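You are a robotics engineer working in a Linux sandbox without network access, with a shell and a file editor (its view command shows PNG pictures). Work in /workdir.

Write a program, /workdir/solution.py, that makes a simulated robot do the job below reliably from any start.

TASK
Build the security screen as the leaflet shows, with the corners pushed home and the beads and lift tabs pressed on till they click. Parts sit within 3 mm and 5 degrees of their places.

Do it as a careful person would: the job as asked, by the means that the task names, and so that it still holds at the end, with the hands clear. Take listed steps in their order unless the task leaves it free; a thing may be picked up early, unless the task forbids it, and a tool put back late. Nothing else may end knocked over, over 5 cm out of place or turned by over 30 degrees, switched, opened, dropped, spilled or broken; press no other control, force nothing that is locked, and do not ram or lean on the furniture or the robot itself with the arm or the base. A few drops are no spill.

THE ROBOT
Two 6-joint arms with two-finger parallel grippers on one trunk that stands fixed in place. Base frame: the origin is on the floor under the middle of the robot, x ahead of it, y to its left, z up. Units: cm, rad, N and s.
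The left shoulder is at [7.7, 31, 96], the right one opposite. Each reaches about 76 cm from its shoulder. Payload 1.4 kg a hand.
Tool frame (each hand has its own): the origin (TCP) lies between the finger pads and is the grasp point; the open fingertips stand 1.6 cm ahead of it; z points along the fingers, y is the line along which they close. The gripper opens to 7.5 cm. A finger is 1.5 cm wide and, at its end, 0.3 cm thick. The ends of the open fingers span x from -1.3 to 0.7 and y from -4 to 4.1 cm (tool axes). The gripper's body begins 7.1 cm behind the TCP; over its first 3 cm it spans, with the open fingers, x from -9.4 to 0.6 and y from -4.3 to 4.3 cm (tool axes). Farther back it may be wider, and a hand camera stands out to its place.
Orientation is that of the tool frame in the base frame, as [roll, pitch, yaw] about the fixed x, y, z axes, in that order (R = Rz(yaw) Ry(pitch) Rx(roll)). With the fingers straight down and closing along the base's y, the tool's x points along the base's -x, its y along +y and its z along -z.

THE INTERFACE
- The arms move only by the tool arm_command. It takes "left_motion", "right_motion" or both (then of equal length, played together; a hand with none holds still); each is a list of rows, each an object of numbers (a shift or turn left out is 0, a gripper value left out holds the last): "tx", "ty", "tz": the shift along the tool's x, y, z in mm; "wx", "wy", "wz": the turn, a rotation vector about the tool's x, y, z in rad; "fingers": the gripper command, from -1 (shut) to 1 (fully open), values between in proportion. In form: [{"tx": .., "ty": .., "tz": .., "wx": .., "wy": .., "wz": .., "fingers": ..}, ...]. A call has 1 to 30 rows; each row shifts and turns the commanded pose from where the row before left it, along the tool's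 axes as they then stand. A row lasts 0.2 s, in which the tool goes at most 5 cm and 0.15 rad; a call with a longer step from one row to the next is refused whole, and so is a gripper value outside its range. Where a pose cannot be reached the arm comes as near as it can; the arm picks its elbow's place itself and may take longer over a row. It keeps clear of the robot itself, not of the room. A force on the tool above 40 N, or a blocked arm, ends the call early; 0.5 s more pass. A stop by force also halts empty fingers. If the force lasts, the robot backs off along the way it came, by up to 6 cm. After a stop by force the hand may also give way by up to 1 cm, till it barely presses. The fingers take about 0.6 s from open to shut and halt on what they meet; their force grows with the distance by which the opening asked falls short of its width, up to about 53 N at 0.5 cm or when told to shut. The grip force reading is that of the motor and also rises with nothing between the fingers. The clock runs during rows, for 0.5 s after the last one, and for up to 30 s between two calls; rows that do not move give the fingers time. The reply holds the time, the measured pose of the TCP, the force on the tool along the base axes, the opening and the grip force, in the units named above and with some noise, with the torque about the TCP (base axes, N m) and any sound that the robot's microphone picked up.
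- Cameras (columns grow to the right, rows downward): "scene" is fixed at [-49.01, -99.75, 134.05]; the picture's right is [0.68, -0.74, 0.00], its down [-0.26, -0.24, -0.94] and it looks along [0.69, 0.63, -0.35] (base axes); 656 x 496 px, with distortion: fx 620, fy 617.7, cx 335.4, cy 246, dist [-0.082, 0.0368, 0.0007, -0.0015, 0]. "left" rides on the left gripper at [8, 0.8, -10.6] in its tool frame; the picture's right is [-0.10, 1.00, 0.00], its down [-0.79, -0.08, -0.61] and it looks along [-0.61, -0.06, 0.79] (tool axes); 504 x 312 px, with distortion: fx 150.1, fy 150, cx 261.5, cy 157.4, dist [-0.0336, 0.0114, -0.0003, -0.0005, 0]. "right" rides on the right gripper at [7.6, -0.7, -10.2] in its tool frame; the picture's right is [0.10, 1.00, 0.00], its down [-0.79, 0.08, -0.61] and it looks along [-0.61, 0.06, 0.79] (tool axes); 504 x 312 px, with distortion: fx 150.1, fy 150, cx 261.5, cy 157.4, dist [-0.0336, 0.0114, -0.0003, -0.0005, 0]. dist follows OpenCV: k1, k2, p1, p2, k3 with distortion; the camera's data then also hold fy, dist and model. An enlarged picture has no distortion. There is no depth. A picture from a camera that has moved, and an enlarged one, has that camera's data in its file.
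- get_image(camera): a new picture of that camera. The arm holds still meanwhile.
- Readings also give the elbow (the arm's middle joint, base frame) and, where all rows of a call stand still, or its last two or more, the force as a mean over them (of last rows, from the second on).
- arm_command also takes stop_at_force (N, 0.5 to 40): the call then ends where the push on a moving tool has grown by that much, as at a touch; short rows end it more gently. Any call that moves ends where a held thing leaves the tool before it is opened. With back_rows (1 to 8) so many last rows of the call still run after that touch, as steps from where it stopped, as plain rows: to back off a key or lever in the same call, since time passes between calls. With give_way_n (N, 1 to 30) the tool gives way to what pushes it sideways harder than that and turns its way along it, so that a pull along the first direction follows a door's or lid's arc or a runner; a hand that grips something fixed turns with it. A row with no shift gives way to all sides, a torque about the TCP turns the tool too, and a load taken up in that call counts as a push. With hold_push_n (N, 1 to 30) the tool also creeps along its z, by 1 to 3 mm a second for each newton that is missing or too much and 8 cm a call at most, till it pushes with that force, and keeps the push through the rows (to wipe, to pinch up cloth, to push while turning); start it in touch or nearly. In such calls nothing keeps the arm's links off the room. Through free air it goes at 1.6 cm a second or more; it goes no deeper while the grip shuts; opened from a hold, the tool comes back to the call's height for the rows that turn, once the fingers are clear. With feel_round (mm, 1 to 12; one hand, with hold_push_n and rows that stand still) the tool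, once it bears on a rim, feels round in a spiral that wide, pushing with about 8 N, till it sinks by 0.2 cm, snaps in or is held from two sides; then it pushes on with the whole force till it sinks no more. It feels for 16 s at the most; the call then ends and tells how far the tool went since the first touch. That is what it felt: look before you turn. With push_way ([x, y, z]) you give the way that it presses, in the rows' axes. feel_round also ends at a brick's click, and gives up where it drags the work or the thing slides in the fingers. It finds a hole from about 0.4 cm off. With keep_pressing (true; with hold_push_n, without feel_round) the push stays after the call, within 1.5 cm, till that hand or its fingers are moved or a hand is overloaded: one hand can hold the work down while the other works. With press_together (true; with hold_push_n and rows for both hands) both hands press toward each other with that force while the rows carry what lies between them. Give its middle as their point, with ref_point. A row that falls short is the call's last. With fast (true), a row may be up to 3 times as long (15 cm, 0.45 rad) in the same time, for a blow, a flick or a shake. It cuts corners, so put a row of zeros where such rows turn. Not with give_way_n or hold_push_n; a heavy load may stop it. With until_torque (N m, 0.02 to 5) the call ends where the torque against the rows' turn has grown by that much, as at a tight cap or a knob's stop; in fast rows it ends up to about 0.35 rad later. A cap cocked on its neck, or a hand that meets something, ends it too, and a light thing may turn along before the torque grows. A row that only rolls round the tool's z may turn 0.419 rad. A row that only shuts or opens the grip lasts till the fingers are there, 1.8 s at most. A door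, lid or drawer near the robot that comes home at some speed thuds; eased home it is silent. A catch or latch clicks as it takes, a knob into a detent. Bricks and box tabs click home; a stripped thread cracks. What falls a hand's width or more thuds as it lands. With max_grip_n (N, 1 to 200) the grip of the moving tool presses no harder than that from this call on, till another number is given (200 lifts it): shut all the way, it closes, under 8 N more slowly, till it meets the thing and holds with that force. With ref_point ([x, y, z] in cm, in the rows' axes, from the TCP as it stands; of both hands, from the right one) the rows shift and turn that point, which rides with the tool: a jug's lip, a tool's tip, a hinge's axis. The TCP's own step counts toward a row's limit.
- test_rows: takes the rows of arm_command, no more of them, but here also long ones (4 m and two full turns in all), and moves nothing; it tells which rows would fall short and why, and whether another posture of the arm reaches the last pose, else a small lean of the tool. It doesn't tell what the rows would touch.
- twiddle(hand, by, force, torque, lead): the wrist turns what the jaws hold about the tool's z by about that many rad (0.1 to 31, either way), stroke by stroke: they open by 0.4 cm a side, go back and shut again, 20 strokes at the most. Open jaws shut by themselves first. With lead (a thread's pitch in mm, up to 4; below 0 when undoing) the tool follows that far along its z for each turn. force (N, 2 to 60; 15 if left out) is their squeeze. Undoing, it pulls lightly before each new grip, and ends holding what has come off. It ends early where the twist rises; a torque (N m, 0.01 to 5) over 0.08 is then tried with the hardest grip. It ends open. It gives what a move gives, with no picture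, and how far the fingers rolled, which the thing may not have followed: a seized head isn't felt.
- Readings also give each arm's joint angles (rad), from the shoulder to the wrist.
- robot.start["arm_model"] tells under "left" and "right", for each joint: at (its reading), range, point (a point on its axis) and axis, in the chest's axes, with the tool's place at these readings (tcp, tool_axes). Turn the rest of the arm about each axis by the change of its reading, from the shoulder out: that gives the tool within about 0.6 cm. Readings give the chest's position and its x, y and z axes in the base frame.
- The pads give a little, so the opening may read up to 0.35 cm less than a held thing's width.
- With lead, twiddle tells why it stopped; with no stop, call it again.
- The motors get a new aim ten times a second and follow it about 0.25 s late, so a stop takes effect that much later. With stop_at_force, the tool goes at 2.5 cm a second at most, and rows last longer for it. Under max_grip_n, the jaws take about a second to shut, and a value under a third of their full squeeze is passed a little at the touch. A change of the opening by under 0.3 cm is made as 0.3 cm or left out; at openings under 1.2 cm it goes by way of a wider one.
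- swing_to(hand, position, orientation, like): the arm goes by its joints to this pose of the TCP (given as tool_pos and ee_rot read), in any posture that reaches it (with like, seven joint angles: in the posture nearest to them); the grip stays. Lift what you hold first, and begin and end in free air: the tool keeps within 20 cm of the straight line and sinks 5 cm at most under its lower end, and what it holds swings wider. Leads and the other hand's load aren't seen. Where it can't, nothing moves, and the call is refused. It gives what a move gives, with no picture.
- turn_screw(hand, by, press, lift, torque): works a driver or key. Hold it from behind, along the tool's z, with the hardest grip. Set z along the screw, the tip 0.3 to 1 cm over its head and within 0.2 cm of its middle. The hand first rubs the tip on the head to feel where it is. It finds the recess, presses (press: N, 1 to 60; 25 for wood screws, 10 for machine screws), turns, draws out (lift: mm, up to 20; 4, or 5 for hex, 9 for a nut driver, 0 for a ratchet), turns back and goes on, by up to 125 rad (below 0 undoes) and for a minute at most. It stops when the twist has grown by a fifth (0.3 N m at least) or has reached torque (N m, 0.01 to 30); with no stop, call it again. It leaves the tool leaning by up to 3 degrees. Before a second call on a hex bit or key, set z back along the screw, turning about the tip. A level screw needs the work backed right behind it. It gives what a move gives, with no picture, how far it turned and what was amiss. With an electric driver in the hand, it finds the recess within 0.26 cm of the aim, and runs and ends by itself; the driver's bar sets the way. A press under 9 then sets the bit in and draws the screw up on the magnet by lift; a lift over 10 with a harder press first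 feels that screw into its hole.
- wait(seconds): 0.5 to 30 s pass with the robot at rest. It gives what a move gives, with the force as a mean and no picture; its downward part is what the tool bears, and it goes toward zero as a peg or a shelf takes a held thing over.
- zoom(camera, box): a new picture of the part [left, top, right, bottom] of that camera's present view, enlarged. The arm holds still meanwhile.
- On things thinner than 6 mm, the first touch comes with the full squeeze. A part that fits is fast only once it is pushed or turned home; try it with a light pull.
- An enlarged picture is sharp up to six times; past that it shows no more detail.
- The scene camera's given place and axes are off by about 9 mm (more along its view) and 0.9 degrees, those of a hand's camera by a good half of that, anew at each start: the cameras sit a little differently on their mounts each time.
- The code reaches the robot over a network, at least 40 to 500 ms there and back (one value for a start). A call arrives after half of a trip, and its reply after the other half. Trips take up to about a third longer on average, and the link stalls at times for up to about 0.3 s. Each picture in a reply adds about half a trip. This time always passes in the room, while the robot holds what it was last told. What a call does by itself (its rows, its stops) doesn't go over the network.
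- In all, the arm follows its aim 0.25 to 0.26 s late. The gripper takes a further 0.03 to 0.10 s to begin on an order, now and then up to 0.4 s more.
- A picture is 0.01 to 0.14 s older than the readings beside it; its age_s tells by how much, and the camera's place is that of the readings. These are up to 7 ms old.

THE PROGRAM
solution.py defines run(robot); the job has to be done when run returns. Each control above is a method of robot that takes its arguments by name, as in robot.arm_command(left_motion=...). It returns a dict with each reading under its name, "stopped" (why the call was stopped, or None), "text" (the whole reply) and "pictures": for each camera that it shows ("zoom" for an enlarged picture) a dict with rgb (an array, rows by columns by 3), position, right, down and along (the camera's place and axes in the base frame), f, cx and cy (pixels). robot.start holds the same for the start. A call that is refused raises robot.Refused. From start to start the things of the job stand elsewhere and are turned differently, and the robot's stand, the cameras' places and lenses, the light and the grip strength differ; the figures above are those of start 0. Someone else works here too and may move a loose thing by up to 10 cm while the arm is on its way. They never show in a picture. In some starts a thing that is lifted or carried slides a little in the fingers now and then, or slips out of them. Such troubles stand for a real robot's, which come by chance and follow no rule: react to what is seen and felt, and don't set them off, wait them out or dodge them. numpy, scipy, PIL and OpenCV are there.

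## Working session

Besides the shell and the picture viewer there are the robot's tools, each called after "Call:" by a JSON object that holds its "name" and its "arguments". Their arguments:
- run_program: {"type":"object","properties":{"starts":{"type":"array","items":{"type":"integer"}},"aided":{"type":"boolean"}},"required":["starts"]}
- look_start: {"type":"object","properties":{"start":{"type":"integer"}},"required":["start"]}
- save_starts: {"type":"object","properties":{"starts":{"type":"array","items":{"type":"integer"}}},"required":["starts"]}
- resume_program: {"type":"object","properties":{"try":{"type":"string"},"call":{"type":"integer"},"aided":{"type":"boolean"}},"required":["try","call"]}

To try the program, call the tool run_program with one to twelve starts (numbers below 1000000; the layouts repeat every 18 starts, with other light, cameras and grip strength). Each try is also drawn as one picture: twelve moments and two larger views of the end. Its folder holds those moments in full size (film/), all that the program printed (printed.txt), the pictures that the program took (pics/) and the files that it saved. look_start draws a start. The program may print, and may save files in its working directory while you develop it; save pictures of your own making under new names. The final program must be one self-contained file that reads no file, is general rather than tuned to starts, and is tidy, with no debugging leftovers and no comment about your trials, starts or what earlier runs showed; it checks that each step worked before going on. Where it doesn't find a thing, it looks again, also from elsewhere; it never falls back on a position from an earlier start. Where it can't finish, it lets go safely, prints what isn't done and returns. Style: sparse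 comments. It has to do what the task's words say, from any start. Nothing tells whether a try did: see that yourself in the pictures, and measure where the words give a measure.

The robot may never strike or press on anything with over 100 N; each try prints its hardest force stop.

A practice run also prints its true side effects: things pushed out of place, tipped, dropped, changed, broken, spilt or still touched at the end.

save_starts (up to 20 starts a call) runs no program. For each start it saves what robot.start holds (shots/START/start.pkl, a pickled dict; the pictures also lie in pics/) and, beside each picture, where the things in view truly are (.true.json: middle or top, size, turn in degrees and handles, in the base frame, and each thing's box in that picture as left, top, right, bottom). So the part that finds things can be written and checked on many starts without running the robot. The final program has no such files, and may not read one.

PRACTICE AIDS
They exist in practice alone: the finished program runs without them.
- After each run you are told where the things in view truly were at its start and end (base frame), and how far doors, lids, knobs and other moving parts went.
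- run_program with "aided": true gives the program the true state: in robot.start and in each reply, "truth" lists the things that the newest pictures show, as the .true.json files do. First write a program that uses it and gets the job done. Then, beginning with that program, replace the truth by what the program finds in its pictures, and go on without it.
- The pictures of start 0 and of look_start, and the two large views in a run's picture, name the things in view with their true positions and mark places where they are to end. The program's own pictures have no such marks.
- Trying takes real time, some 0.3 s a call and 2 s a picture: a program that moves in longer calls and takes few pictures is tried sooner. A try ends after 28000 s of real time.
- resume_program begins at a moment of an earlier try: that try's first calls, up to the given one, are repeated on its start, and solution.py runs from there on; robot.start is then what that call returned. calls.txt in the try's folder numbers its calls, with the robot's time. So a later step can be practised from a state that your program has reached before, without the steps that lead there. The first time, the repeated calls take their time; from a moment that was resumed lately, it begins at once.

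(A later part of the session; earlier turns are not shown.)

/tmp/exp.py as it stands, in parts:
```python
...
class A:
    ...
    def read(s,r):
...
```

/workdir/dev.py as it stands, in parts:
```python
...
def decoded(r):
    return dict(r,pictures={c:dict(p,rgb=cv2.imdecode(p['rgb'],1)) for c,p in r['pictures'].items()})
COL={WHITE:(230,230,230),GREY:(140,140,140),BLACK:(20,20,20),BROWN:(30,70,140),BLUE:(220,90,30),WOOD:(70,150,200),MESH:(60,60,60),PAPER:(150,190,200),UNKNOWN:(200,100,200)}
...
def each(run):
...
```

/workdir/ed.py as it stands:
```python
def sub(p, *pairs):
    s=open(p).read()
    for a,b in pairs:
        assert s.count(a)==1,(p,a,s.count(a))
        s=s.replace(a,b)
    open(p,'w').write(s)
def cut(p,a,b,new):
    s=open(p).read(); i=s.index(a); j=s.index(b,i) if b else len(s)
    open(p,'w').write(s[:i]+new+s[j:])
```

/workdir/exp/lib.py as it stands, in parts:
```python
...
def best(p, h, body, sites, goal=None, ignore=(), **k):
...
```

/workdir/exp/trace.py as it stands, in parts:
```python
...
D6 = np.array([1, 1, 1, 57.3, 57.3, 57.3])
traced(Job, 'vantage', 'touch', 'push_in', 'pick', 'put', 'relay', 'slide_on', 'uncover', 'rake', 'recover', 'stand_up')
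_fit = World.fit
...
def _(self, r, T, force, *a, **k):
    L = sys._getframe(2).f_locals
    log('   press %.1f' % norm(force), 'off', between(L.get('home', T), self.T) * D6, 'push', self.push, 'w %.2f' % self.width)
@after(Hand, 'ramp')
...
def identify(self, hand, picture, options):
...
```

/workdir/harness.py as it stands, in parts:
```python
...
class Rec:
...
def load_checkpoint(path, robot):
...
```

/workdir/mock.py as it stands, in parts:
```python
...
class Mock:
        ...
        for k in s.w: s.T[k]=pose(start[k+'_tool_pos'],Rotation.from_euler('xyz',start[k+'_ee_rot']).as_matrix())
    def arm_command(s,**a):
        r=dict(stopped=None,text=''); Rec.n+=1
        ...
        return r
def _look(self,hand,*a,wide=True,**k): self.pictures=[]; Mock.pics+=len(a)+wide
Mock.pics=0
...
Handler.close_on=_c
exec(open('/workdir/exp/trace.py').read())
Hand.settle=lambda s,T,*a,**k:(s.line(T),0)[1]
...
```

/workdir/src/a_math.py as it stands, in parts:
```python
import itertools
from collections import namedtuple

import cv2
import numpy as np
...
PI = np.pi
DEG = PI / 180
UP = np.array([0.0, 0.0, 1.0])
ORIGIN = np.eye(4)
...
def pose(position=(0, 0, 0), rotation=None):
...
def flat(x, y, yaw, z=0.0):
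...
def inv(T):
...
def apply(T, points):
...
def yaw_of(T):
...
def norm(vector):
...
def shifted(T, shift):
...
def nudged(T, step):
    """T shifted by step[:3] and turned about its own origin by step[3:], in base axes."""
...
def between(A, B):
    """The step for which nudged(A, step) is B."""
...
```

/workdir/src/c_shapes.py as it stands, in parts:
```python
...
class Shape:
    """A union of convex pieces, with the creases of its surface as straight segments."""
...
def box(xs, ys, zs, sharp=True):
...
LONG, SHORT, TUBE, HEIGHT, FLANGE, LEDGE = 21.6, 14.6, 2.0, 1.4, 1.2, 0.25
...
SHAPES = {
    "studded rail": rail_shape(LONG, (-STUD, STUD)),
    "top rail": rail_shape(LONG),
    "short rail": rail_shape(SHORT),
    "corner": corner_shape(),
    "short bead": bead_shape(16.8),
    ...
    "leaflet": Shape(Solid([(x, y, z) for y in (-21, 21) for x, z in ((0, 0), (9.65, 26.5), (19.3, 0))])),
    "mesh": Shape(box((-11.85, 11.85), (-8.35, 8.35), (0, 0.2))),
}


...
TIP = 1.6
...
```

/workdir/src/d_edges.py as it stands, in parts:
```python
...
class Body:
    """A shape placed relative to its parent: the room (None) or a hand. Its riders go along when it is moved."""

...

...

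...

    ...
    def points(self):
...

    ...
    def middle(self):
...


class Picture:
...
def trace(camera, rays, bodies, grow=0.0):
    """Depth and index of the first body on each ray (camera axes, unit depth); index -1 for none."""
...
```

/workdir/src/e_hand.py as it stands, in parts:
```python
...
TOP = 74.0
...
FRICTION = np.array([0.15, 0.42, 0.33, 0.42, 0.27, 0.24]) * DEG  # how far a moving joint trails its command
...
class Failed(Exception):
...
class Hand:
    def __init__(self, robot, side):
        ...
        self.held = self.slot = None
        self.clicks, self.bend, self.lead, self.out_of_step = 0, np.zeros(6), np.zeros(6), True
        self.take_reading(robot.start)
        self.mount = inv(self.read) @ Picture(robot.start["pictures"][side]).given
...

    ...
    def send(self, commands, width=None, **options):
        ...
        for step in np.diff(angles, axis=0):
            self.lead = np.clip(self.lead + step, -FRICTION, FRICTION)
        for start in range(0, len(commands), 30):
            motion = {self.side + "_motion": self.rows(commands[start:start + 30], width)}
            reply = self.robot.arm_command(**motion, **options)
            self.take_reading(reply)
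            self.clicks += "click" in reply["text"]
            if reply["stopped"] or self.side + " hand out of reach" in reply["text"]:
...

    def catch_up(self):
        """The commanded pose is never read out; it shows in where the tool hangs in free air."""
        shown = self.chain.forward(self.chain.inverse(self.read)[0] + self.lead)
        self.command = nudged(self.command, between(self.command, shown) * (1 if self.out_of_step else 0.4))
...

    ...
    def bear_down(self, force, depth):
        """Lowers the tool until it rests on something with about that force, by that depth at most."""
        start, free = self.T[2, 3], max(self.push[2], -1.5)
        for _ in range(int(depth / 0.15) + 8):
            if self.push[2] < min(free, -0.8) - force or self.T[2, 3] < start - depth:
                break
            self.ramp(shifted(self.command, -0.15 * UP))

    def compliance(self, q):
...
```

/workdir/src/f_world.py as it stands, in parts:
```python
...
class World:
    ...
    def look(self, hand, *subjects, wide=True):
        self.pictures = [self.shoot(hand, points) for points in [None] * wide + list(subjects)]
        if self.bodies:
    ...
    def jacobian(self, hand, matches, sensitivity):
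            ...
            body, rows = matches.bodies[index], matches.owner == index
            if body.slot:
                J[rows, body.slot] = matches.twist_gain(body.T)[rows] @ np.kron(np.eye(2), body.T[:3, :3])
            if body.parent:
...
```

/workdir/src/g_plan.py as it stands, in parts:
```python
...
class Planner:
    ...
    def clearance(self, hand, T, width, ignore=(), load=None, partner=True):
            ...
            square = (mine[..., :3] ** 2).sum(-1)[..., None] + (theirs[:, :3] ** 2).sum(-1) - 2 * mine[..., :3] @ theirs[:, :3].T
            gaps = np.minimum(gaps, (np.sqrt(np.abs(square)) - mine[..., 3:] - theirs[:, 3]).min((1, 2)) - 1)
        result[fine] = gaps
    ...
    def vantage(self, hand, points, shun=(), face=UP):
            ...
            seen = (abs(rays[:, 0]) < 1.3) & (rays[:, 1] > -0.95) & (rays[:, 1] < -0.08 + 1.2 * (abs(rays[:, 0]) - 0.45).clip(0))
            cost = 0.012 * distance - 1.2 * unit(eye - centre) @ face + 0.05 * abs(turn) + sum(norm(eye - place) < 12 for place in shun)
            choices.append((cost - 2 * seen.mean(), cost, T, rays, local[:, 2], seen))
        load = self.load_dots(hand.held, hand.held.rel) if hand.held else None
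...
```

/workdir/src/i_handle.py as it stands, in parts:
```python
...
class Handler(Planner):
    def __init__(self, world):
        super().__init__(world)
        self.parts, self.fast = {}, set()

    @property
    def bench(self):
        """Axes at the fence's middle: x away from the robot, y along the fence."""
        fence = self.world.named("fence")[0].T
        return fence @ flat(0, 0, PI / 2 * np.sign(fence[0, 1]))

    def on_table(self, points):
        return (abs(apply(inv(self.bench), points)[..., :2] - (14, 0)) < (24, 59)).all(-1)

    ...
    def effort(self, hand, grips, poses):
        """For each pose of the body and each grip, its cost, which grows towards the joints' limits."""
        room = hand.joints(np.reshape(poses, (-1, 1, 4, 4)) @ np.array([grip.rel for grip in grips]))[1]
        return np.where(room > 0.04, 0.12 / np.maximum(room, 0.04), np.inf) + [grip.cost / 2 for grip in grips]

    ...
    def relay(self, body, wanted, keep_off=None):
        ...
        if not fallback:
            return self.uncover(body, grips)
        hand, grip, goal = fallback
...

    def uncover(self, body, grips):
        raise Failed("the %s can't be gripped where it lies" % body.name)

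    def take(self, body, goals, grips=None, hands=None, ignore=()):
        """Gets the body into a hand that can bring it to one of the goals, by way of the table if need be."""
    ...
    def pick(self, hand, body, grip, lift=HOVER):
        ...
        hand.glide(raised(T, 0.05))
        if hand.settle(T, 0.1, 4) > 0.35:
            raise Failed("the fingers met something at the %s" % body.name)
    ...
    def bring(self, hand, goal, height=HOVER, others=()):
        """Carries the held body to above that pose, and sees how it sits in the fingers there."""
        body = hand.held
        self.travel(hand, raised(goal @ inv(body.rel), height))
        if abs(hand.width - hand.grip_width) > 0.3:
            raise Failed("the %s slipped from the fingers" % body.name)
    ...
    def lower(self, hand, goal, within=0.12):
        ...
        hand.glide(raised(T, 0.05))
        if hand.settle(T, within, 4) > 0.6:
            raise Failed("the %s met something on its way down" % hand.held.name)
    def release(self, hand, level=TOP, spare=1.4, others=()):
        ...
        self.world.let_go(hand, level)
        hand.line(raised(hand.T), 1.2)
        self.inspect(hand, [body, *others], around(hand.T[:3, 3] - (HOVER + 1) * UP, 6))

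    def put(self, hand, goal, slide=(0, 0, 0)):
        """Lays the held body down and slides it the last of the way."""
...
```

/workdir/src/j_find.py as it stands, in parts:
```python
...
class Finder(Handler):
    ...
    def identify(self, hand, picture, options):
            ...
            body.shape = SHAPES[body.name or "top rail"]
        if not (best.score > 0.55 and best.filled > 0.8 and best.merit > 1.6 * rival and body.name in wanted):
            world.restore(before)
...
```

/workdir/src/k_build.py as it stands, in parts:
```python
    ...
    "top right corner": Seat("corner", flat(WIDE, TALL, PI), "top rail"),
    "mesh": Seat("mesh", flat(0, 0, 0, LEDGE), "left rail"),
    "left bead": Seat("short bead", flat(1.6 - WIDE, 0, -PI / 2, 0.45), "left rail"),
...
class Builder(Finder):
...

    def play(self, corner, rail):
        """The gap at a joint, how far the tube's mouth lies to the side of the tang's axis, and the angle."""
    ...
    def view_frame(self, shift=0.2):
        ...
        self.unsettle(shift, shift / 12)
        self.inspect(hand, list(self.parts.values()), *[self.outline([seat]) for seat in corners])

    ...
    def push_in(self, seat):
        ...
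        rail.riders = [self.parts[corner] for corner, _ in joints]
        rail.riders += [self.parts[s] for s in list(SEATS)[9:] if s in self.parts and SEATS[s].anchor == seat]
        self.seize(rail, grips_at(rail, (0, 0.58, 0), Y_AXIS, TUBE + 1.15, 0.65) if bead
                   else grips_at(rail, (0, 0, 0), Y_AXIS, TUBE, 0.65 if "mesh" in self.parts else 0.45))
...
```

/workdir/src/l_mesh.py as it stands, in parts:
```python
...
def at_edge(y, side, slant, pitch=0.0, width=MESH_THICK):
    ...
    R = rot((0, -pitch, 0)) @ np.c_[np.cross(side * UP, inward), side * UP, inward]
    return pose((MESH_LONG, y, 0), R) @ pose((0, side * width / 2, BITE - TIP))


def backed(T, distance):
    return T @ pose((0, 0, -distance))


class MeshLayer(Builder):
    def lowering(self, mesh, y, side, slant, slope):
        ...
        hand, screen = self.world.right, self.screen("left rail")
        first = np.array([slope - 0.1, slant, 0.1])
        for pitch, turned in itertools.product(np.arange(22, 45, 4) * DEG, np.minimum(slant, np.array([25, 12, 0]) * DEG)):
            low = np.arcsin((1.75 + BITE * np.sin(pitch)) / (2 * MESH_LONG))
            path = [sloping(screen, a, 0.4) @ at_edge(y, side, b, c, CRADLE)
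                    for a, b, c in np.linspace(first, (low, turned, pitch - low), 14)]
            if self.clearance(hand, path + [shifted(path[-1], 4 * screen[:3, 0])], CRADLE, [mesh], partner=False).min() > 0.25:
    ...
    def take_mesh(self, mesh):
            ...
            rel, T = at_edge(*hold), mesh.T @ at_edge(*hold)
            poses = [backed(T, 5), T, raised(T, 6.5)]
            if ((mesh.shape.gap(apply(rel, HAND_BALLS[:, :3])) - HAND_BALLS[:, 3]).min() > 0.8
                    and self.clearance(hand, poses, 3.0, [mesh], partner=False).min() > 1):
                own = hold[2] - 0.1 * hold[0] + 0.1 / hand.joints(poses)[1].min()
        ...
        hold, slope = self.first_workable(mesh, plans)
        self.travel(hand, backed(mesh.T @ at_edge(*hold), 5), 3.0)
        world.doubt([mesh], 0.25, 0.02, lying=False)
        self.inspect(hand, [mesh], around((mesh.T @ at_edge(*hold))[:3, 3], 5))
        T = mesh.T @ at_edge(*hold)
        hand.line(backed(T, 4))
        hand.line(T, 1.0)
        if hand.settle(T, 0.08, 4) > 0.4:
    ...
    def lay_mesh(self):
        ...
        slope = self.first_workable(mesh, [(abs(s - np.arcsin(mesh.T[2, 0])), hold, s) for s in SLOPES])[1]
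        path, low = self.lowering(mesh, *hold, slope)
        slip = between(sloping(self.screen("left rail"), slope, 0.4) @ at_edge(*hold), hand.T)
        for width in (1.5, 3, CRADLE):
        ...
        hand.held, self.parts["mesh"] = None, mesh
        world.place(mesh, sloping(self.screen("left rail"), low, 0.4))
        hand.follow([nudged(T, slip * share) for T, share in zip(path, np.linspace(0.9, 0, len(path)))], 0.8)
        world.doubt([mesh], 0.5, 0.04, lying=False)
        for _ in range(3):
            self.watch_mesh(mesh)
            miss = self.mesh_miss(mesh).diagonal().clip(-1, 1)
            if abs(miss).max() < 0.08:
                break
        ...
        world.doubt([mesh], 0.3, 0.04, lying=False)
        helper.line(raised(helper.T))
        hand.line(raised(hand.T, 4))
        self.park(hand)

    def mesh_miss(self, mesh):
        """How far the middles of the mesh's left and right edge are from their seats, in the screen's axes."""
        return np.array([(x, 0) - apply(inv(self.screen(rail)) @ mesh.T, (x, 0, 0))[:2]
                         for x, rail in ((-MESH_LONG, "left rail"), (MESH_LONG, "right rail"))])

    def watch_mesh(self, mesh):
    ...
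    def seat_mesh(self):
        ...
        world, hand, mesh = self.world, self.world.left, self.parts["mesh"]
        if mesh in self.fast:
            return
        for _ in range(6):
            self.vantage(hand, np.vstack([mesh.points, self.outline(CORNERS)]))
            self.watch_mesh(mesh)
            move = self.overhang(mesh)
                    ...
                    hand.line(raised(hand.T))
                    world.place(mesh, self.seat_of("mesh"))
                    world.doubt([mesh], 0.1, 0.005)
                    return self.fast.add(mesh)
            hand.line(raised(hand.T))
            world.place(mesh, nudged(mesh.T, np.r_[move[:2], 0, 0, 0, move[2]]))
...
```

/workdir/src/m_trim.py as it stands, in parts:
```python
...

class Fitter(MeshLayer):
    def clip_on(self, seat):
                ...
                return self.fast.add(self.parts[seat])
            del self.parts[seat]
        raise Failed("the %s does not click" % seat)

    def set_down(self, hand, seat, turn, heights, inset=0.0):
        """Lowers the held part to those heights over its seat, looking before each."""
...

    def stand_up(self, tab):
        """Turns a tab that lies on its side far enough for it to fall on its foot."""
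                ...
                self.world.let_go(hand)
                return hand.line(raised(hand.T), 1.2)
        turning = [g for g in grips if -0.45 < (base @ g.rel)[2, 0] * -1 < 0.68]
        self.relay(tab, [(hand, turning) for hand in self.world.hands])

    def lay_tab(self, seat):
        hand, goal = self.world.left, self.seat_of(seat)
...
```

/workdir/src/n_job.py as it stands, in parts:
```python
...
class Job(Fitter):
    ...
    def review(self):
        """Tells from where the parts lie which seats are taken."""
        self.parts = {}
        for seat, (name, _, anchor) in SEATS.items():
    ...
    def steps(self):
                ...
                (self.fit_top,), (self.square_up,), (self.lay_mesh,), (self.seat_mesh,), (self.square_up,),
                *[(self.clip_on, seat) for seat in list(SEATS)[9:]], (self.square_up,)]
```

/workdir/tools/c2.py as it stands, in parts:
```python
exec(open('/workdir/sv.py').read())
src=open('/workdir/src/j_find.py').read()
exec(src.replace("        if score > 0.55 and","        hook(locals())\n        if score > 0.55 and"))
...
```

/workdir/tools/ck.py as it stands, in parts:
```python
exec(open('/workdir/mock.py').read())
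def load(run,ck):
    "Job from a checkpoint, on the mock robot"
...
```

View /workdir/v/a.png

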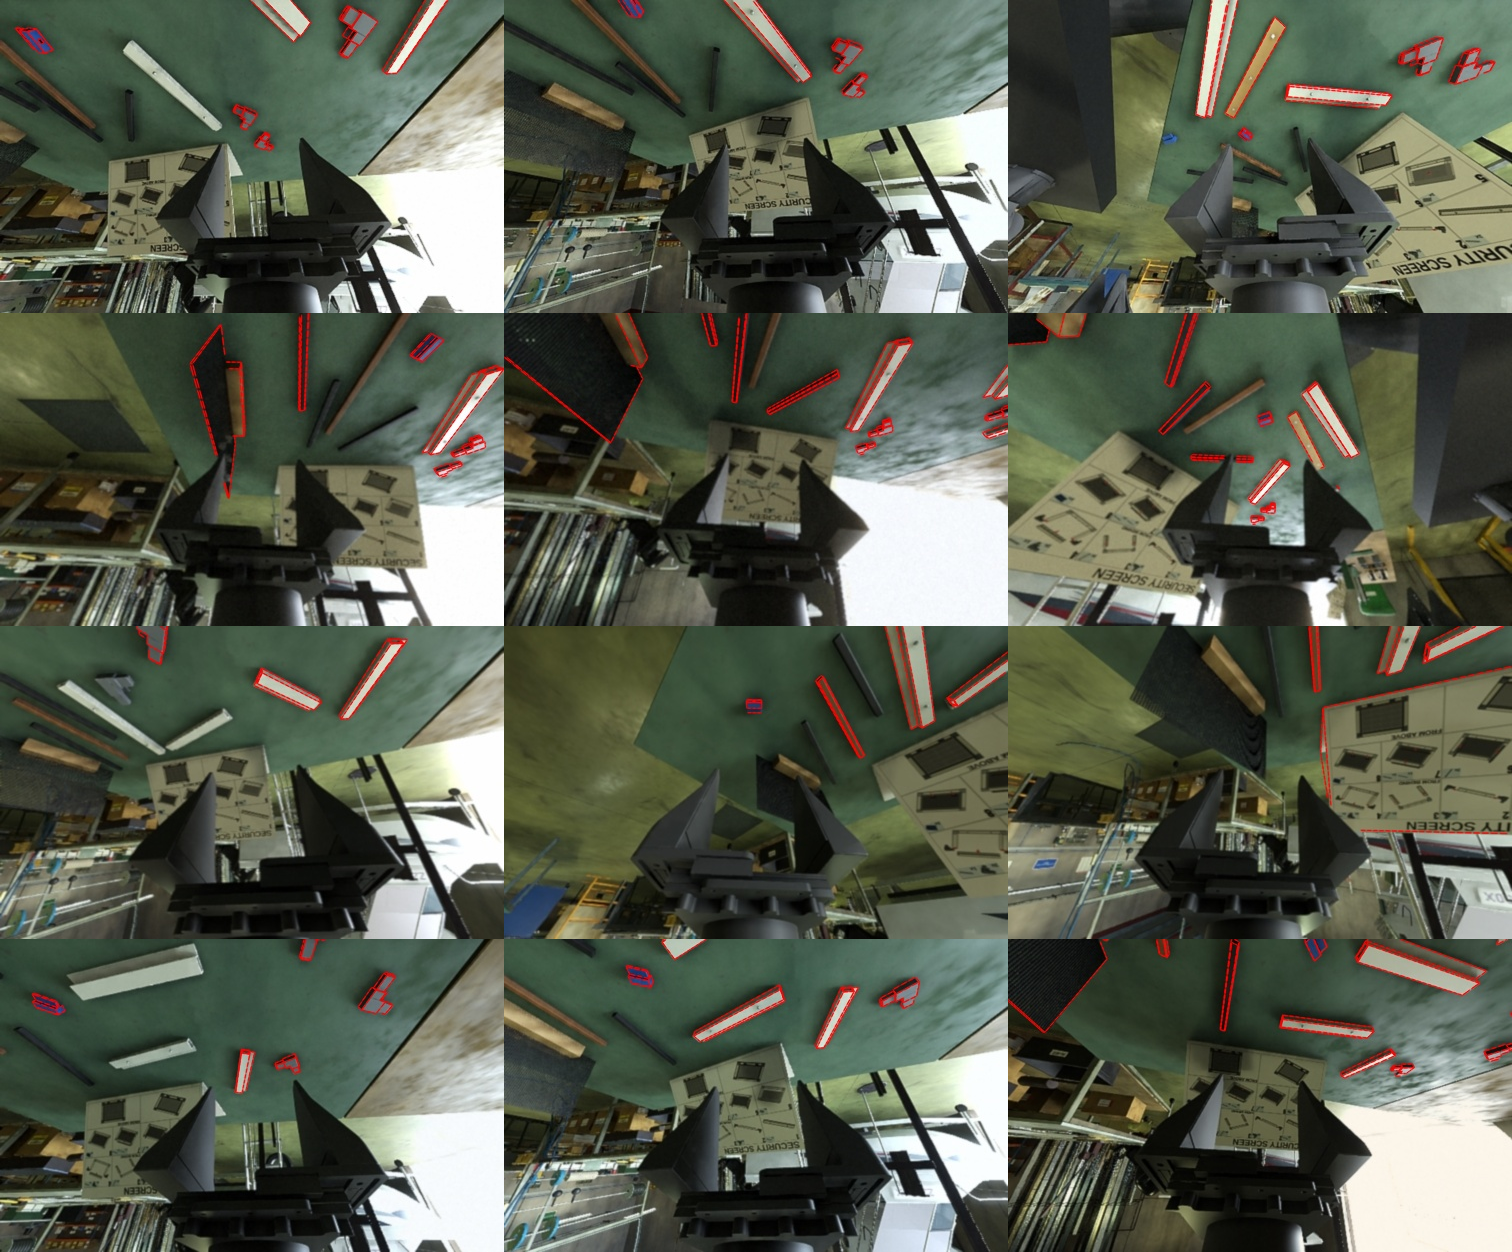

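```bash
cd /workdir && cat sv.py | head -20; cat > tools/lf.py <<'E'
exec(open('/workdir/tools/ck.py').read().replace("mock.py","dev.py").split('def load')[0])
class R: pass
for s in map(int,sys.argv[1:]):
    run='025_start%d'%s; b=load_checkpoint(f'/workdir/runs/{run}/ck/*found*',R()); w=b.world
    print(s,[(x.T[:2,3],yaw_of(x.T)) for x in w.named('leaflet')])
    w.bodies=[x for x in w.bodies if x.name!='leaflet']; sv=w.saved()
    for n,name,k,r in each(run):
        if n>68: break
        if name=='arm_command':
            for h in w.hands: h.take_reading(r)
        if name=='zoom' and n>15 and k['box']==[0,0,504,312]:
            hand=w.left if k['camera']=='left' else w.right; w.restore(sv)
            wide=Picture(decoded(r)['pictures']['zoom']); w.fit(hand,[wide])
            chart = Chart(wide, hand.camera, w.screens(hand) + [ROBOT] + w.named("mesh", "leaflet"))
            T=chart.leaflet()
            if T is None: continue
            _T=Trial
            def Trial(*a):
                t=_T(*a); print('  ',n,T[:2,3],round(yaw_of(T),2),'->',t.body.T[:2,3],round(yaw_of(t.body.T),2),'score %.2f filled %.2f'%(t.score,t.filled)); return t
            b.identify(hand,wide,[('leaflet',T)]); Trial=_T
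E
python3 tools/lf.py 39 40
```

```text
"""Offline stand-in for the survey: serves zooms from recorded mosaics."""
exec(open('/workdir/dev.py').read())
class Recorded:
    Refused=RuntimeError
    def __init__(s,n):
        s.d=pickle.load(open(glob.glob(f'/workdir/runs/*_start{n}/survey.pkl')[0],'rb')); s.start=s.d['start']; s.count=0
    def world(s):
        w=World(s)
        for h,e in zip(w.hands,s.d['error']):
            k=np.arange(68)[h.slot][MOUNT]; w.cov[np.ix_(k,k)]=s.d['cov'][np.ix_(k,k)]; h.error[MOUNT]=e[MOUNT]; h.update()
        return w
    def goto(s,w,i):
        v=s.v=s.d['views'][i]
        for h in w.hands: h.take_reading(v['reading'])
        s.wide=dict(v['wide'],rgb=cv2.imdecode(v['wide']['rgb'],1)); s.mosaic=None
        return getattr(w,v['side'])
    def zoom(s,camera,box):
        s.count+=1; W=s.wide
        if box[2]-box[0]>500: return dict(pictures=dict(zoom=W))
        def warp(p,f,cx,cy,size,dst=None):
39 []
   33 [69.  0.] 0.06 -> [70.67 -0.52] 0.09 score 0.46 filled 0.99
   39 [69. 10.] 0.1 -> [69.37 10.36] 0.1 score 0.20 filled 0.81
   41 [69.  0.] 0.02 -> [70.46 -0.65] 0.06 score 0.64 filled 1.00
   55 [69. -2.] 0.18 -> [70.65 -1.21] 0.15 score 0.30 filled 0.98
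   61 [69.  0.] 0.14 -> [70.4  -0.67] 0.13 score 0.43 filled 0.99
   63 [70. -1.] 0.14 -> [70.34 -0.66] 0.13 score 0.49 filled 0.98
40 [(array([70.32, -6.81]), np.float64(0.13810884986369815))]
   33 [58. -4.] 0.22 -> [58.79 -4.51] 0.22 score 0.16 filled 0.72
   39 [68.  6.] 0.06 -> [68.95  6.26] 0.07 score 0.15 filled 0.84
   41 [57. -4.] 0.18 -> [58.21 -5.59] 0.18 score 0.09 filled 0.81
   43 [55. 15.] 0.1 -> [55.1  15.51] 0.1 score 0.12 filled 0.73
   55 [69. -6.] 0.18 -> [70.31 -6.95] 0.16 score 0.31 filled 0.98
   60 [69. -7.] 0.14 -> [70.24 -6.69] 0.13 score 0.47 filled 1.00
   62 [70. -8.] 0.18 -> [70.27 -6.85] 0.15 score 0.62 filled 0.99
```

```bash
cd /workdir && cat > /tmp/a.py <<'E'
exec(open('/workdir/dev.py').read())
D=pickle.load(open('/tmp/jd.pkl','rb'))
d=D[(40,'left')]
for a,b in zip(d,d[1:]):
    if 1122<b[0]<1135 or 1137<b[0]<1147: print(b[0],len(b[1]),'dcmd',((b[1][-1]-a[1][-1])/DEG)[:5],'dq',((b[3]-a[3])/DEG)[:5],'lag',((b[1][-1]-b[3])/DEG)[:5],b[4])
E
python3 /tmp/a.py | sed -E 's/ +/ /g; s/\[ /[/g'; tools/lg 025_start40 1140 1161 "press|settle" 100
```

```text
1123 4 dcmd [-0.15 2.78 1.84 -4.28 -0.39] dq [-0.22 2.52 2.44 -4.58 -0.12] lag [-0.01 0.38 0.05 -0.01 -0.51] 77.53
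1124 1 dcmd [0.27 0.32 -0.52 -0.22 -0.22] dq [0.22 0.43 -0.35 -0.22 -0.26] lag [0.04 0.27 -0.11 -0.01 -0.47] 77.37
1125 1 dcmd [-0.24 -0.24 0.44 -0.04 0. ] dq [-0.21 -0.11 0.11 -0.15 -0.07] lag [0.01 0.14 0.21 0.1 -0.4 ] 77.39
1126 1 dcmd [0.24 0.09 0.08 0.42 0.31] dq [0.23 0. 0.03 0.01 0.11] lag [0.03 0.23 0.26 0.51 -0.2 ] 77.38
1127 1 dcmd [-0.12 0.43 0.22 -0.19 0.14] dq [-0.08 0.03 0.03 -0.05 0.05] lag [-0.01 0.63 0.45 0.37 -0.11] 77.35
1128 1 dcmd [-0.02 0.97 0.48 -0.87 0.31] dq [-0.05 0.04 0.01 -0.05 0. ] lag [0.01 1.57 0.92 -0.45 0.2 ] 77.32
1129 1 dcmd [0. 0.97 0.49 -0.83 0.31] dq [0.1 0.07 -0.03 0.09 0.2 ] lag [-0.09 2.47 1.45 -1.36 0.31] 77.29
1130 1 dcmd [-0.05 0.95 0.51 -0.94 0.22] dq [-0.16 0.17 -0.11 0.05 -0.03] lag [0.02 3.25 2.07 -2.36 0.56] 77.23
1131 1 dcmd [0.03 0.91 0.58 -1.01 0.26] dq [0.07 0.06 0.11 -0.36 0.18] lag [-0.02 4.11 2.54 -3.01 0.64] 77.13
1132 1 dcmd [-0.01 0.95 0.56 -0.76 0.15] dq [0.01 0.06 0.06 -0.08 -0.25] lag [-0.04 5. 3.04 -3.7 1.05] 77.08
1133 1 dcmd [-0.01 0.95 0.55 -0.79 0.39] dq [-0.05 0.13 -0.18 0.23 0.18] lag [0. 5.83 3.77 -4.71 1.25] 77.07
1134 6 dcmd [-0.02 -6.24 -3.91 5.24 -1.34] dq [0.11 -0.32 -0.42 0.52 -0.29] lag [-0.13 -0.1 0.28 0. 0.2 ] 77.42
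1138 4 dcmd [-0.06 2.47 2.04 -4. 0.14] dq [0.16 2.48 1.45 -3.56 0.07] lag [-0.11 0.49 0.28 -0.07 0.05] 77.56
1139 1 dcmd [-0.16 0.3 0.05 -0.13 -0.1 ] dq [-0.15 0.3 0.18 -0.12 0.02] lag [-0.13 0.49 0.14 -0.09 -0.07] 77.29
1140 1 dcmd [-0.05 0.33 0.04 -0.17 0.06] dq [-0.04 0.14 -0.2 0.17 -0.03] lag [-0.14 0.68 0.38 -0.42 0.02] 77.27
1141 1 dcmd [-0.01 1.08 0.58 -1.11 0.27] dq [-0.01 -0.04 0.19 -0.25 0.03] lag [-0.13 1.81 0.77 -1.28 0.26] 77.22
1142 1 dcmd [-0. 1.13 0.5 -1.01 0.27] dq [-0.08 0.17 -0.16 0.02 -0.12] lag [-0.05 2.77 1.43 -2.31 0.65] 77.16
1143 1 dcmd [0.04 1.08 0.59 -1.05 0.37] dq [0.06 0.03 0.04 -0.04 0.11] lag [-0.08 3.82 1.99 -3.32 0.91] 77.12
1144 1 dcmd [0.01 1.09 0.6 -0.99 0.32] dq [-0. 0.13 -0.08 0.06 -0.03] lag [-0.06 4.77 2.66 -4.37 1.26] 77.06
1145 1 dcmd [0.01 1.05 0.64 -1.15 0.34] dq [0.01 -0.11 0.24 -0.24 0.03] lag [-0.07 5.93 3.06 -5.27 1.57] 77.04
1146 1 dcmd [0. 1.12 0.54 -0.91 0.29] dq [0.03 0.19 -0.22 0.17 0.08] lag [-0.09 6.86 3.82 -6.35 1.78] 76.99
[1140 1431] press 2.0 off [0.07 0.16 0.16 -0.14 -0.28 -0.11] push [-0.17 0.12 -2.72] w 0.24
[1141 1432] press 6.0 off [0.07 0.15 0.18 -0.15 -0.34 -0.08] push [-0.08 0.16 -6.56] w 0.24
[1142 1433] press 10.0 off [0.11 0.12 0.19 -0.04 -0.3 -0.02] push [-0.07 0.12 -10.16] w 0.24
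[1143 1434] press 14.0 off [0.12 0.13 0.22 -0.08 -0.31 0.01] push [-0.04 0.06 -14.14] w 0.24
[1144 1435] press 18.0 off [0.13 0.13 0.23 -0.04 -0.24 0.04] push [-0. 0.06 -17.84] w 0.24
[1145 1436] press 22.0 off [0.15 0.14 0.28 0.01 -0.34 0.07] push [0.02 0.11 -21.73] w 0.24
[1146 1438] press 26.0 off [0.18 0.16 0.3 -0.03 -0.3 0.11] push [-0. 0.13 -25.7 ] w 0.24
[1147 1440] press 0.5 off [-0.04 0.09 0.1 0.08 0.24 -0.06] push [0.31 -0.06 -1.13] w 0.24
[1152 1446] settle [-0.03 0.07 -0.02 0.03 -0.04 0.06] push [-0.31 0.44 -2.15]
[1153 1447] press 2.0 off [0.19 -0.09 0.15 -0.36 -0.48 -0.18] push [-0.31 0.44 -3.13] w 0.24
[1154 1448] press 6.0 off [0.29 -0.15 0.18 -0.37 -0.57 -0.29] push [-0.37 0.52 -7.39] w 0.24
[1155 1450] press 10.0 off [0.3 -0.18 0.15 -0.58 -0.58 -0.28] push [-0.43 0.61 -10.75] w 0.24
[1156 1451] press 14.0 off [0.38 -0.27 0.18 -0.67 -0.62 -0.3 ] push [-0.43 0.78 -14.49] w 0.24
[1157 1452] press 18.0 off [0.35 -0.16 0.18 -0.79 -0.77 -0.1 ] push [-0.47 0.88 -18.34] w 0.24
[1158 1453] press 22.0 off [0.34 -0.21 0.2 -0.76 -0.77 -0.01] push [-0.59 0.98 -22.15] w 0.24
[1159 1454] press 26.0 off [0.29 -0.29 0.18 -0.89 -0.77 -0.15] push [-0.6 1.05 -25.93] w 0.24
[1160 1456] press 0.5 off [0.09 -0.04 0.01 0.19 -0.1 0.06] push [-0.05 -0.12 -0.79] w 0.24
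```

```bash
cd /workdir && cp -r src old/src_025 && cat > /tmp/e.py <<'E'
exec(open('ed.py').read())
sub('src/e_hand.py',
("""        self.clicks, self.bend, self.lead, self.out_of_step = 0, np.zeros(6), np.zeros(6), True
""","""        self.bend, self.lead = np.zeros(6), np.zeros(6)
        self.clicked, self.swaying, self.out_of_step = False, False, True
"""),
("""            self.lead = np.clip(self.lead + step, -FRICTION, FRICTION)
""","""            self.lead = np.clip(self.lead + step, -FRICTION, FRICTION)
        self.swaying = norm(angles[-1] - angles[-2]) > 0.03
"""),
("""self.clicks += "click" in reply["text"]""","""self.clicked |= "snap" in reply["text"] or "click" in reply["text"]"""),
("""    def catch_up(self):
        \"\"\"The commanded pose is never read out; it shows in where the tool hangs in free air.\"\"\"
""","""    def calm(self):
        for _ in range(6):
            if self.swaying:
                before = self.read
                self.take_reading(self.robot.wait(seconds=0.5))
                self.swaying = norm(between(before, self.read) * [1, 1, 1, 15, 15, 15]) > 0.08

    def catch_up(self):
        \"\"\"The commanded pose is never read out; it shows in where the tool hangs in free air.\"\"\"
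        self.calm()
"""),
("""        start, free = self.T[2, 3], max(self.push[2], -1.5)
        for _ in range(int(depth / 0.15) + 8):
            if self.push[2] < min(free, -0.8) - force or self.T[2, 3] < start - depth:
                break
            self.ramp(shifted(self.command, -0.15 * UP))
""","""        heights, free = [np.inf, self.T[2, 3]], np.clip(self.push[2], -1.5, -0.8)
        for _ in range(int(depth / 0.15) + 14):
            if self.push[2] < free - force and heights[-2] - heights[-1] < 0.07 or heights[-1] < heights[1] - depth:
                break
            self.ramp(shifted(self.command, -0.15 * UP))
            heights.append(self.T[2, 3])
"""))
sub('src/d_edges.py',
("the room (None) or a hand. Its riders go along when it is moved.","the room (None), a hand, or a body that it is fast on."),
("""    @property
    def group(self):
""","""    @property
    def fast(self):
        return isinstance(self.parent, Body)

    @property
    def group(self):
        \"\"\"The body and the loose ones that go along when it is moved.\"\"\"
"""))
sub('src/f_world.py',
("""            if body.slot:
""","""            body = body.parent if body.fast else body
            if body.slot:
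"""),
("""        self.pictures = [self.shoot(hand, points) for""","""        hand.calm()
        self.pictures = [self.shoot(hand, points) for"""))
sub('src/c_shapes.py',
("""(-8.35, 8.35), (0, 0.2))),
""","""(-8.35, 8.35), (0, 0.2))),
    "laid mesh": Shape(box((-12, 12), (-8.5, 8.5), (0, 0.2), False)),
"""))
sub('src/g_plan.py',
("theirs[:, 3]).min((1, 2)) - 1)","theirs[:, 3]).min((1, 2)) - 4)"),
("""+ sum(norm(eye - place) < 12 for place in shun)
""","""+ self.random.uniform(0, 0.08)
            cost += sum(norm(eye - place) < 12 for place in shun)
"""))
sub('src/j_find.py',
("""        if not (best.score > 0.55 and best.filled > 0.8 and best.merit""","""        score, filled = (0.28, 0.95) if body.name == "leaflet" else (0.55, 0.8)
        if not (best.score > score and best.filled > filled and best.merit"""))
sub('src/i_handle.py',
("self.parts, self.fast = {}, set()","self.parts = {}"),
("""        room = hand.joints(np.reshape(poses, (-1, 1, 4, 4)) @ np.array([grip.rel for grip in grips]))[1]
""","""        q, room = hand.joints(np.reshape(poses, (-1, 1, 4, 4)) @ np.array([grip.rel for grip in grips]))
        room = np.minimum(room, q[..., 2] - hand.chain.low[2] - 0.22)
"""),
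("return self.uncover(body, grips)","return self.rake(body)"),
("if hand.settle(T, 0.1, 4) > 0.35:","if hand.settle(T, 0.1, 4) > 0.3 and hand.settle(T, 0.25, 3) > 0.35:"),
("if hand.settle(T, within, 4) > 0.6:","if hand.settle(T, within, 4) > 0.85:"))
cut('src/i_handle.py','    def uncover','    def take(','''    def rake(self, body):
        """Hooks the fingertips behind a part that can't be gripped, and draws it towards the arm."""
        world, dots, choices = self.world, apply(body.T, body.shape.dots), []
        loose = [b for b in world.named(*LOOSE) if b not in self.parts.values()]
        for hand, turn, aside, tilt in itertools.product(world.hands, np.arange(-4, 5) * 0.35, (0, -3, 3, -7, 7), TILTS[3:9]):
            heading = np.arctan2(*(body.middle - hand.chain.base)[1::-1]) + turn
            axes = flat(*body.middle[:2], heading) @ pose(aside * Y_AXIS)
            local, stroke = apply(inv(axes), dots), -9 * axes[:3, 0]
            if abs(local[:, 1]).min() > 0.8:
                continue
            behind = local[abs(local[:, 1]) < 2, 0].max() + 1.1 + tilt
            T = tips_at(apply(axes, behind * X_AXIS), facing(heading, tilt), 0.4)
            path = [shifted(T, share * stroke + z * UP) for share, z in ((0.25, 0), (0.5, 0), (0.75, 0), (1, 0), (1, HOVER))]
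            if (self.clearance(hand, [T, raised(T)], 2.5, partner=False).min() > CLEAR
                    and self.clearance(hand, path, 2.5, loose, partner=False).min() > CLEAR):
                swept = self.in_the_way(np.vstack([dots + share * stroke for share in np.linspace(0, 0.9, 6)]), 1.0)
                cost = self.effort(hand, [Grip(ORIGIN, 0, 0)], T).sum() + abs(turn) + 0.1 * abs(aside) + tilt
                cost += sum(1 if b in loose else 20 for b in swept) + self.random.uniform(0, 0.5)
                choices.append((cost, hand, T, stroke, swept))
        if choices:
            _, hand, T, stroke, swept = min(choices, key=lambda choice: choice[0])
            rel = inv(body.T) @ T
            self.travel(hand, raised(T), 2.5)
            world.doubt([body], 0.25, 0.025)
            self.inspect(hand, [body], around(T[:3, 3], 5))
            T = body.T @ rel
            for goal in (raised(T, 2), T, shifted(T, stroke), shifted(T, 0.85 * stroke + HOVER * UP)):
                hand.line(goal, 0.7)
            for moved in [b for b in swept if b in loose]:
                moved.rel = shifted(moved.T, 0.7 * stroke)
                world.forget(moved)
        raise Failed("the %s could not be gripped where it lay" % body.name)

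''')
sub('src/k_build.py',
('''flat(0, 0, 0, LEDGE), "left rail")''','''flat(0, 0, 0, LEDGE), "bottom rail")'''),
("""        self.inspect(hand, list(self.parts.values()), *""","""        self.inspect(hand, [self.parts[s] for s in SIDES + CORNERS if s in self.parts], *"""),
("""        rail.riders += [self.parts[s] for s in list(SEATS)[9:] if s in self.parts and SEATS[s].anchor == seat]
""",""),
("""    def play(self""","""    def fasten(self, seat):
        self.world.place(self.parts[seat], self.seat_of(seat), self.parts[SEATS[seat].anchor])

    def done(self, seat):
        return seat in self.parts and self.parts[seat].fast

    def play(self"""))
sub('src/l_mesh.py',
("BITE - TIP))","BITE + slant - TIP))"),
("""def backed(T, distance):
    return T @ pose((0, 0, -distance))


""",""),
("(1.75 + BITE * np.sin(pitch))","(1.75 + (BITE + turned) * np.cos(turned) * np.sin(pitch))"),
("first = np.array([slope - 0.1, slant, 0.1])","first = np.array([slope - 0.1, slant, 0.1, 0.4])"),
("""sloping(screen, a, 0.4) @ at_edge(y, side, b, c, CRADLE)
                    for a, b, c in np.linspace(first, (low, turned, pitch - low), 14)]""","""sloping(screen, a, short) @ at_edge(y, side, b, c, CRADLE)
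                    for a, b, c, short in np.linspace(first, (low, turned, pitch - low, -0.3), 14)]"""),
("poses = [backed(T, 5), T, raised(T, 6.5)]","poses = [raised(T, z) for z in np.linspace(0, hold[0] + 13.3, 4)]"),
("[mesh], partner=False).min() > 1):","[mesh], partner=False).min() > 0.5):"),
("""        self.travel(hand, backed(mesh.T @ at_edge(*hold), 5), 3.0)
""","""        self.travel(hand, raised(mesh.T @ at_edge(*hold), hold[0] + 13.3), 3.0)
"""),
("""        hand.line(backed(T, 4))
""","""        hand.line(raised(T, hold[0] + 12.8))
"""),
("""        path, low = self.lowering(mesh, *hold, slope)
""","""        self.touch(helper, apply(self.parts["left rail"].T, HEIGHT * UP), [], 3.0)
        helper.bear_down(4, 1.0)
        path, low = self.lowering(mesh, *hold, slope)
"""),
("""low, 0.4))
        hand.follow""","""low))
        hand.follow"""),
("""        world.doubt([mesh], 0.5, 0.04, lying=False)
        for _ in range(3):
            self.watch_mesh(mesh)
            miss = self.mesh_miss(mesh).diagonal().clip(-1, 1)
""","""        helper.line(raised(helper.T))
        self.vantage(helper, self.outline(CORNERS))
        world.doubt([mesh], 0.4, 0.03)
        self.unsettle(0.2, 0.015)
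        for _ in range(3):
            self.watch_mesh(mesh)
            miss = self.mesh_miss(mesh).diagonal().clip(-1, 1)
            miss[0] *= miss[0] < -0.3
"""),
("""        if mesh in self.fast:
            return
        for _ in range(6):
            self.vantage(hand, np.vstack([mesh.points, self.outline(CORNERS)]))
""","""        if mesh.fast:
            return
        for _ in range(6):
            self.view_frame(0.5)
"""),
("""                    world.place(mesh, self.seat_of("mesh"))
                    world.doubt([mesh], 0.1, 0.005)
                    return self.fast.add(mesh)
""","""                    mesh.shape = SHAPES["laid mesh"]
                    return self.fasten("mesh")
"""))
cut('src/m_trim.py','class Fitter','    def stand_up','''TAB_TRIES = 0.15 * np.array([(0, 0), (0, 0), (1, 0), (-1, 0), (0, 1), (0, -1), (2, 0), (-2, 0)])


def tab_grips():
    """By the fin, with the fingertips just above the foot."""
    return grips_at(Body("tab", pose(TOP * UP)), (0, 0, 0), Y_AXIS, 0.34, 1.12, tilts=TILTS[2:6])


def bead_grips(bead, height):
    """Those from which the camera sees both ends."""
    places = np.outer((-1, 1), bead.shape.points[:, 0].max() - np.array([8.0, 6.5])).ravel()
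    return [grip for place in places for grip in grips_at(bead, (place, 0, 0), Y_AXIS, 1.1, height, 0.3 * abs(place))
            if grip.rel[0, 0] * place > 0]


class Fitter(MeshLayer):
    def take_for(self, seat, part, grips):
        """Brings a part to above the white tube beside its seat, where it shows best."""
        hand, goals = self.world.left, [raised(self.seat_of(seat), 0.6) @ flat(0, 0, turn) for turn in (0, PI)]
        goal = self.take(part, goals, grips, [hand], list(self.parts.values()))[1]
        self.unsettle(0.1, 0.008)
        self.bring(hand, shifted(goal, -1.6 * ("bead" in seat) * self.seat_of(seat)[:3, 1]), 2.4)

    def over_seat(self, seat, offset):
        """The tool's pose that has the held part that far from its seat."""
        part, goal = self.world.left.held, self.seat_of(seat) @ pose(offset)
        return goal @ flat(0, 0, PI * (goal[:3, 0] @ part.T[:3, 0] < 0)) @ inv(part.rel)

    def hover(self, seat, offset, within):
        hand, part = self.world.left, self.world.left.held
        T = self.over_seat(seat, offset)
        hand.glide(T, 0.5)
        hand.settle(T, within, 4)
        self.world.doubt([part], 0.03, 0.003, lying=False)
        self.unsettle(0.03, 0.002)
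        ends = apply(part.T, np.outer((-1, 1), X_AXIS) * part.shape.points[:, 0].max())
        self.world.look(hand, *[around(end, 2.5) for end in ends] if "bead" in seat else [around(part.middle, 3)])

    def fit_bead(self, seat):
        world, hand = self.world, self.world.left
        if self.done(seat):
            return
        for _ in range(3):
            if seat not in self.parts:
                bead = self.spare(seat, self.seat_of(seat)[None, :3, 3])
                self.take_for(seat, bead, bead_grips(bead, 0.62 if bead.T[2, 3] < TOP + 0.3 else HEIGHT + 0.08))
                for offset, within in (((0, -1.6, 1.6), 0.3), ((0, 0.05, 1.5), 0.08), ((0, 0.05, 1.4), 0.05)):
                    self.hover(seat, offset, within)
                hand.settle(self.over_seat(seat, (0, 0.05, 1.3 if SEATS[seat].part != "short bead" else 1.1)), 0.05, 8)
                hand.glide(self.over_seat(seat, (0, 0.05, 0.5)), 0.3)
                hand.settle(self.over_seat(seat, (0, 0.05, 0.5)), 0.06, 4)
                hand.set_width(hand.width + 0.6)
                hand.held, self.parts[seat] = None, bead
                world.place(bead, raised(self.seat_of(seat), 0.1))
                hand.line(raised(hand.T), 1.2)
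            bead = self.parts[seat]
            for place in (0, -6, 6):
                if self.press_home(self.touch(hand, apply(bead.T, (place, 0, 1.2)), list(self.parts.values()))):
                    self.fasten(seat)
                hand.line(raised(hand.T, 3))
                if bead.fast:
                    return
            del self.parts[seat]
        raise Failed("the %s does not click" % seat)

    def press_home(self, T):
        """Presses down at T, harder and harder, until a click is heard."""
        hand = self.world.left
        trim = between(hand.reading_for(hand.T), hand.command) * [1, 1, 0, 1, 1, 1]
        with suppress(Failed):
            for force in (3, 8, 12, 16, 20, 24, 28):
                if not hand.clicked:
                    hand.press(nudged(T, trim), -force * UP)
                    trim += 0.3 * between(hand.T, T) * [1, 1, 0, 1, 1, 1]
        hand.press(hand.T, -0.5 * UP)
        clicked, hand.clicked = hand.clicked, False
        return clicked

''')
cut('src/m_trim.py','    def lay_tab',None,'''    def fit_tab(self, seat):
        hand, place = self.world.left, self.seat_of(seat)[None, :3, 3]
        if self.done(seat):
            return
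        for _ in range(5):
            tab = self.spare(seat, place)
            if tab.T[2, 2] > 0.9:
                break
            self.stand_up(tab)
        else:
            raise Failed("a tab does not stand up")
        self.take_for(seat, tab, tab_grips())
        for x, y in TAB_TRIES:
            for height, within in ((1.8, 0.15), (0.9, 0.06)):
                self.hover(seat, (x, y, height), within)
            hand.settle(self.over_seat(seat, (x, y, 0.65)), 0.04, 8)
            T = self.over_seat(seat, (x, y, 0.1))
            hand.glide(T, 0.2)
            if self.press_home(T):
                hand.set_width(hand.width + 1.2)
                hand.held, self.parts[seat] = None, tab
                self.fasten(seat)
                return hand.line(raised(hand.T))
            hand.line(raised(hand.T, 2.5), 0.8)
            self.unsettle(0.2, 0.01)
            self.check_load(hand)
        raise Failed("the %s does not click" % seat)
''')
sub('src/m_trim.py',
("""                return hand.line(raised(hand.T), 1.2)
""","""                hand.line(raised(hand.T), 1.2)
                self.world.forget(tab)
                return self.find_missing()
"""))
sub('src/i_handle.py',
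("""        body = hand.held
        self.travel(hand, raised(goal @ inv(body.rel), height))
""","""        self.travel(hand, raised(goal @ inv(hand.held.rel), height))
        self.check_load(hand, height, others)

    def check_load(self, hand, height=HOVER, others=()):
        body = hand.held
"""))
sub('src/a_math.py',("from collections import namedtuple\n","from collections import namedtuple\nfrom contextlib import suppress\n"))
sub('src/n_job.py',
("""                *[(self.clip_on, seat) for seat in list(SEATS)[9:]], (self.square_up,)]""",
"""                *[(self.fit_bead, seat) for seat in SEATS if "bead" in seat],
                (self.fit_tab, "left tab"), (self.fit_tab, "right tab"), (self.square_up,)]"""),
("""                        del self.parts[seat]
""","""                        del self.parts[seat]
                    elif body.fast:
                        self.fasten(seat)
"""))
sub('exp/trace.py',("between(L.get('home', T), self.T)","between(L.get('T', T), self.T)"),("'uncover', ","'hover', "))
E
python3 /tmp/e.py; grep -n "fast\|clicks" src/*.py | cut -c1-120
```

```text
src/d_edges.py:14:    """A shape placed relative to its parent: the room (None), a hand, or a body that it is fast on.""
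src/d_edges.py:27:    def fast(self):
src/f_world.py:172:            body = body.parent if body.fast else body
src/k_build.py:63:    def fasten(self, seat):
src/k_build.py:67:        return seat in self.parts and self.parts[seat].fast
src/l_mesh.py:162:        if mesh.fast:
src/l_mesh.py:178:                    return self.fasten("mesh")
src/m_trim.py:63:                    self.fasten(seat)
src/m_trim.py:65:                if bead.fast:
src/m_trim.py:132:                self.fasten(seat)
src/n_job.py:47:                    elif body.fast:
src/n_job.py:48:                        self.fasten(seat)
```

```bash
cd /workdir && cat > /tmp/e.py <<'E'
exec(open('ed.py').read())
sub('src/m_trim.py',
("((0, -1.6, 1.6), 0.3), ((0, 0.05, 1.5), 0.08), ((0, 0.05, 1.4), 0.05)","((0, -1.6, 2.1), 0.3), ((0, 0.05, 1.9), 0.15), ((0, 0.05, 1.45), 0.06)"),
("""1.3 if SEATS[seat].part != "short bead" else 1.1""","1.35"),
("""        self.unsettle(0.1, 0.008)
        self.bring""","""        hand.clicked = False
        self.unsettle(0.1, 0.008)
        self.bring"""),
("""        for _ in range(5):
            tab = self.spare""","""        self.parts.pop(seat, None)
        for _ in range(5):
            tab = self.spare"""))
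sub('mock.py',("def _look(","""    def wait(s,seconds): return s.arm_command()
World.strays=lambda *a:[]
_press=Hand.press
def _p(s,T,f): _press(s,T,f); s.clicked|=norm(f)>15
Hand.press=_p
_forget=World.forget
def _f(s,b): _forget(s,b); s.gone=getattr(s,'gone',[])+[b]
World.forget=_f
def _fm(s):
    for b in getattr(s.world,'gone',[]): s.world.add(Body(b.name,b.T))
    s.world.gone=[]
Finder.find_missing=_fm
def _look("""))
E
python3 /tmp/e.py; cat > tools/m3.py <<'E'
"mock of the whole job from 'found' checkpoints: m3.py [-v] RUN..."
exec(open('/workdir/tools/ck.py').read())
V='-v' in sys.argv; _log=log; cnt={}
def log(*a):
    cnt[a[0]]=cnt.get(a[0],0)+1
    if V and not a[0].startswith('  '): _log(*a)
    if 'mesh plan' in a[0] and cnt[a[0]]==1: print('plan',a[1],round(a[3]),end=' ')
    if 'OUT OF' in a[0]: print('OOR',end=' ')
for run in [a for a in sys.argv[1:] if a!='-v']:
    b=load(run,'*found'); cnt.clear(); Rec.t=0; t0=time.process_time(); print(run,b.bench[:2,3].round(),'' if b.world.named('leaflet') else 'NO LEAFLET',end=' ')
    i=fails=0
    while i<20 and fails<8:
        f,*a=b.steps()[i]
        try: b.find_missing(); f(*a); i+=1
        except Failed as e:
            print('| F',i,e,end=' '); fails+=1
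            if V: traceback.print_exc(limit=-5)
            try: b.recover()
            except Failed as e: print('RF',e,end=' ')
    print('=> step',i,'t %.0f cpu %.0f relays %d standups %d'%(Rec.t,time.process_time()-t0,cnt.get('relay',0),cnt.get('stand_up',0)),flush=True)
E
timeout 570 python3 tools/m3.py 025_start{38,39,40,41,42,44}
```

```text
025_start38 [35.  2.]  Traceback (most recent call last):
  File "/workdir/tools/m3.py", line 14, in <module>
    try: b.find_missing(); f(*a); i+=1
                           ~^^^^
  File "/workdir/src/k_build.py", line 115, in lay_rail
    self.clear(area, [rail, *self.parts.values()])
    ~~~~~~~~~~^^^^^^^^^^^^^^^^^^^^^^^^^^^^^^^^^^^^
  File "/workdir/src/i_handle.py", line 179, in clear
    self.relay(body, [(self.world.left, self.fitting(body, all_grips(body)))], dots)
    ~~~~~~~~~~^^^^^^^^^^^^^^^^^^^^^^^^^^^^^^^^^^^^^^^^^^^^^^^^^^^^^^^^^^^^^^^^^^^^^^
  File "<string>", line 16, in g
  File "/workdir/src/i_handle.py", line 118, in relay
    self.pick(hand, body, grip)
    ~~~~~~~~~^^^^^^^^^^^^^^^^^^
  File "<string>", line 16, in g
  File "/workdir/src/i_handle.py", line 204, in pick
    self.travel(hand, raised(body.T @ grip.rel), grip.opening)
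    ~~~~~~~~~~~^^^^^^^^^^^^^^^^^^^^^^^^^^^^^^^^^^^^^^^^^^^^^^^
  File "/workdir/src/g_plan.py", line 157, in travel
    hand.follow([*path[2:-2:3], goal], 4.8, width)
    ~~~~~~~~~~~^^^^^^^^^^^^^^^^^^^^^^^^^^^^^^^^^^^
  File "/workdir/src/e_hand.py", line 144, in follow
    self.send(self.paced([self.reading_for(T) for T in path], pace), width)
    ~~~~~~~~~^^^^^^^^^^^^^^^^^^^^^^^^^^^^^^^^^^^^^^^^^^^^^^^^^^^^^^^^^^^^^^
  File "/workdir/src/e_hand.py", line 112, in send
    self.clicked |= "snap" in reply["text"] or "click" in reply["text"]
    ^^^^^^^^^^^^
AttributeError: 'Hand' object has no attribute 'clicked'. Did you mean: 'clicks'?
```

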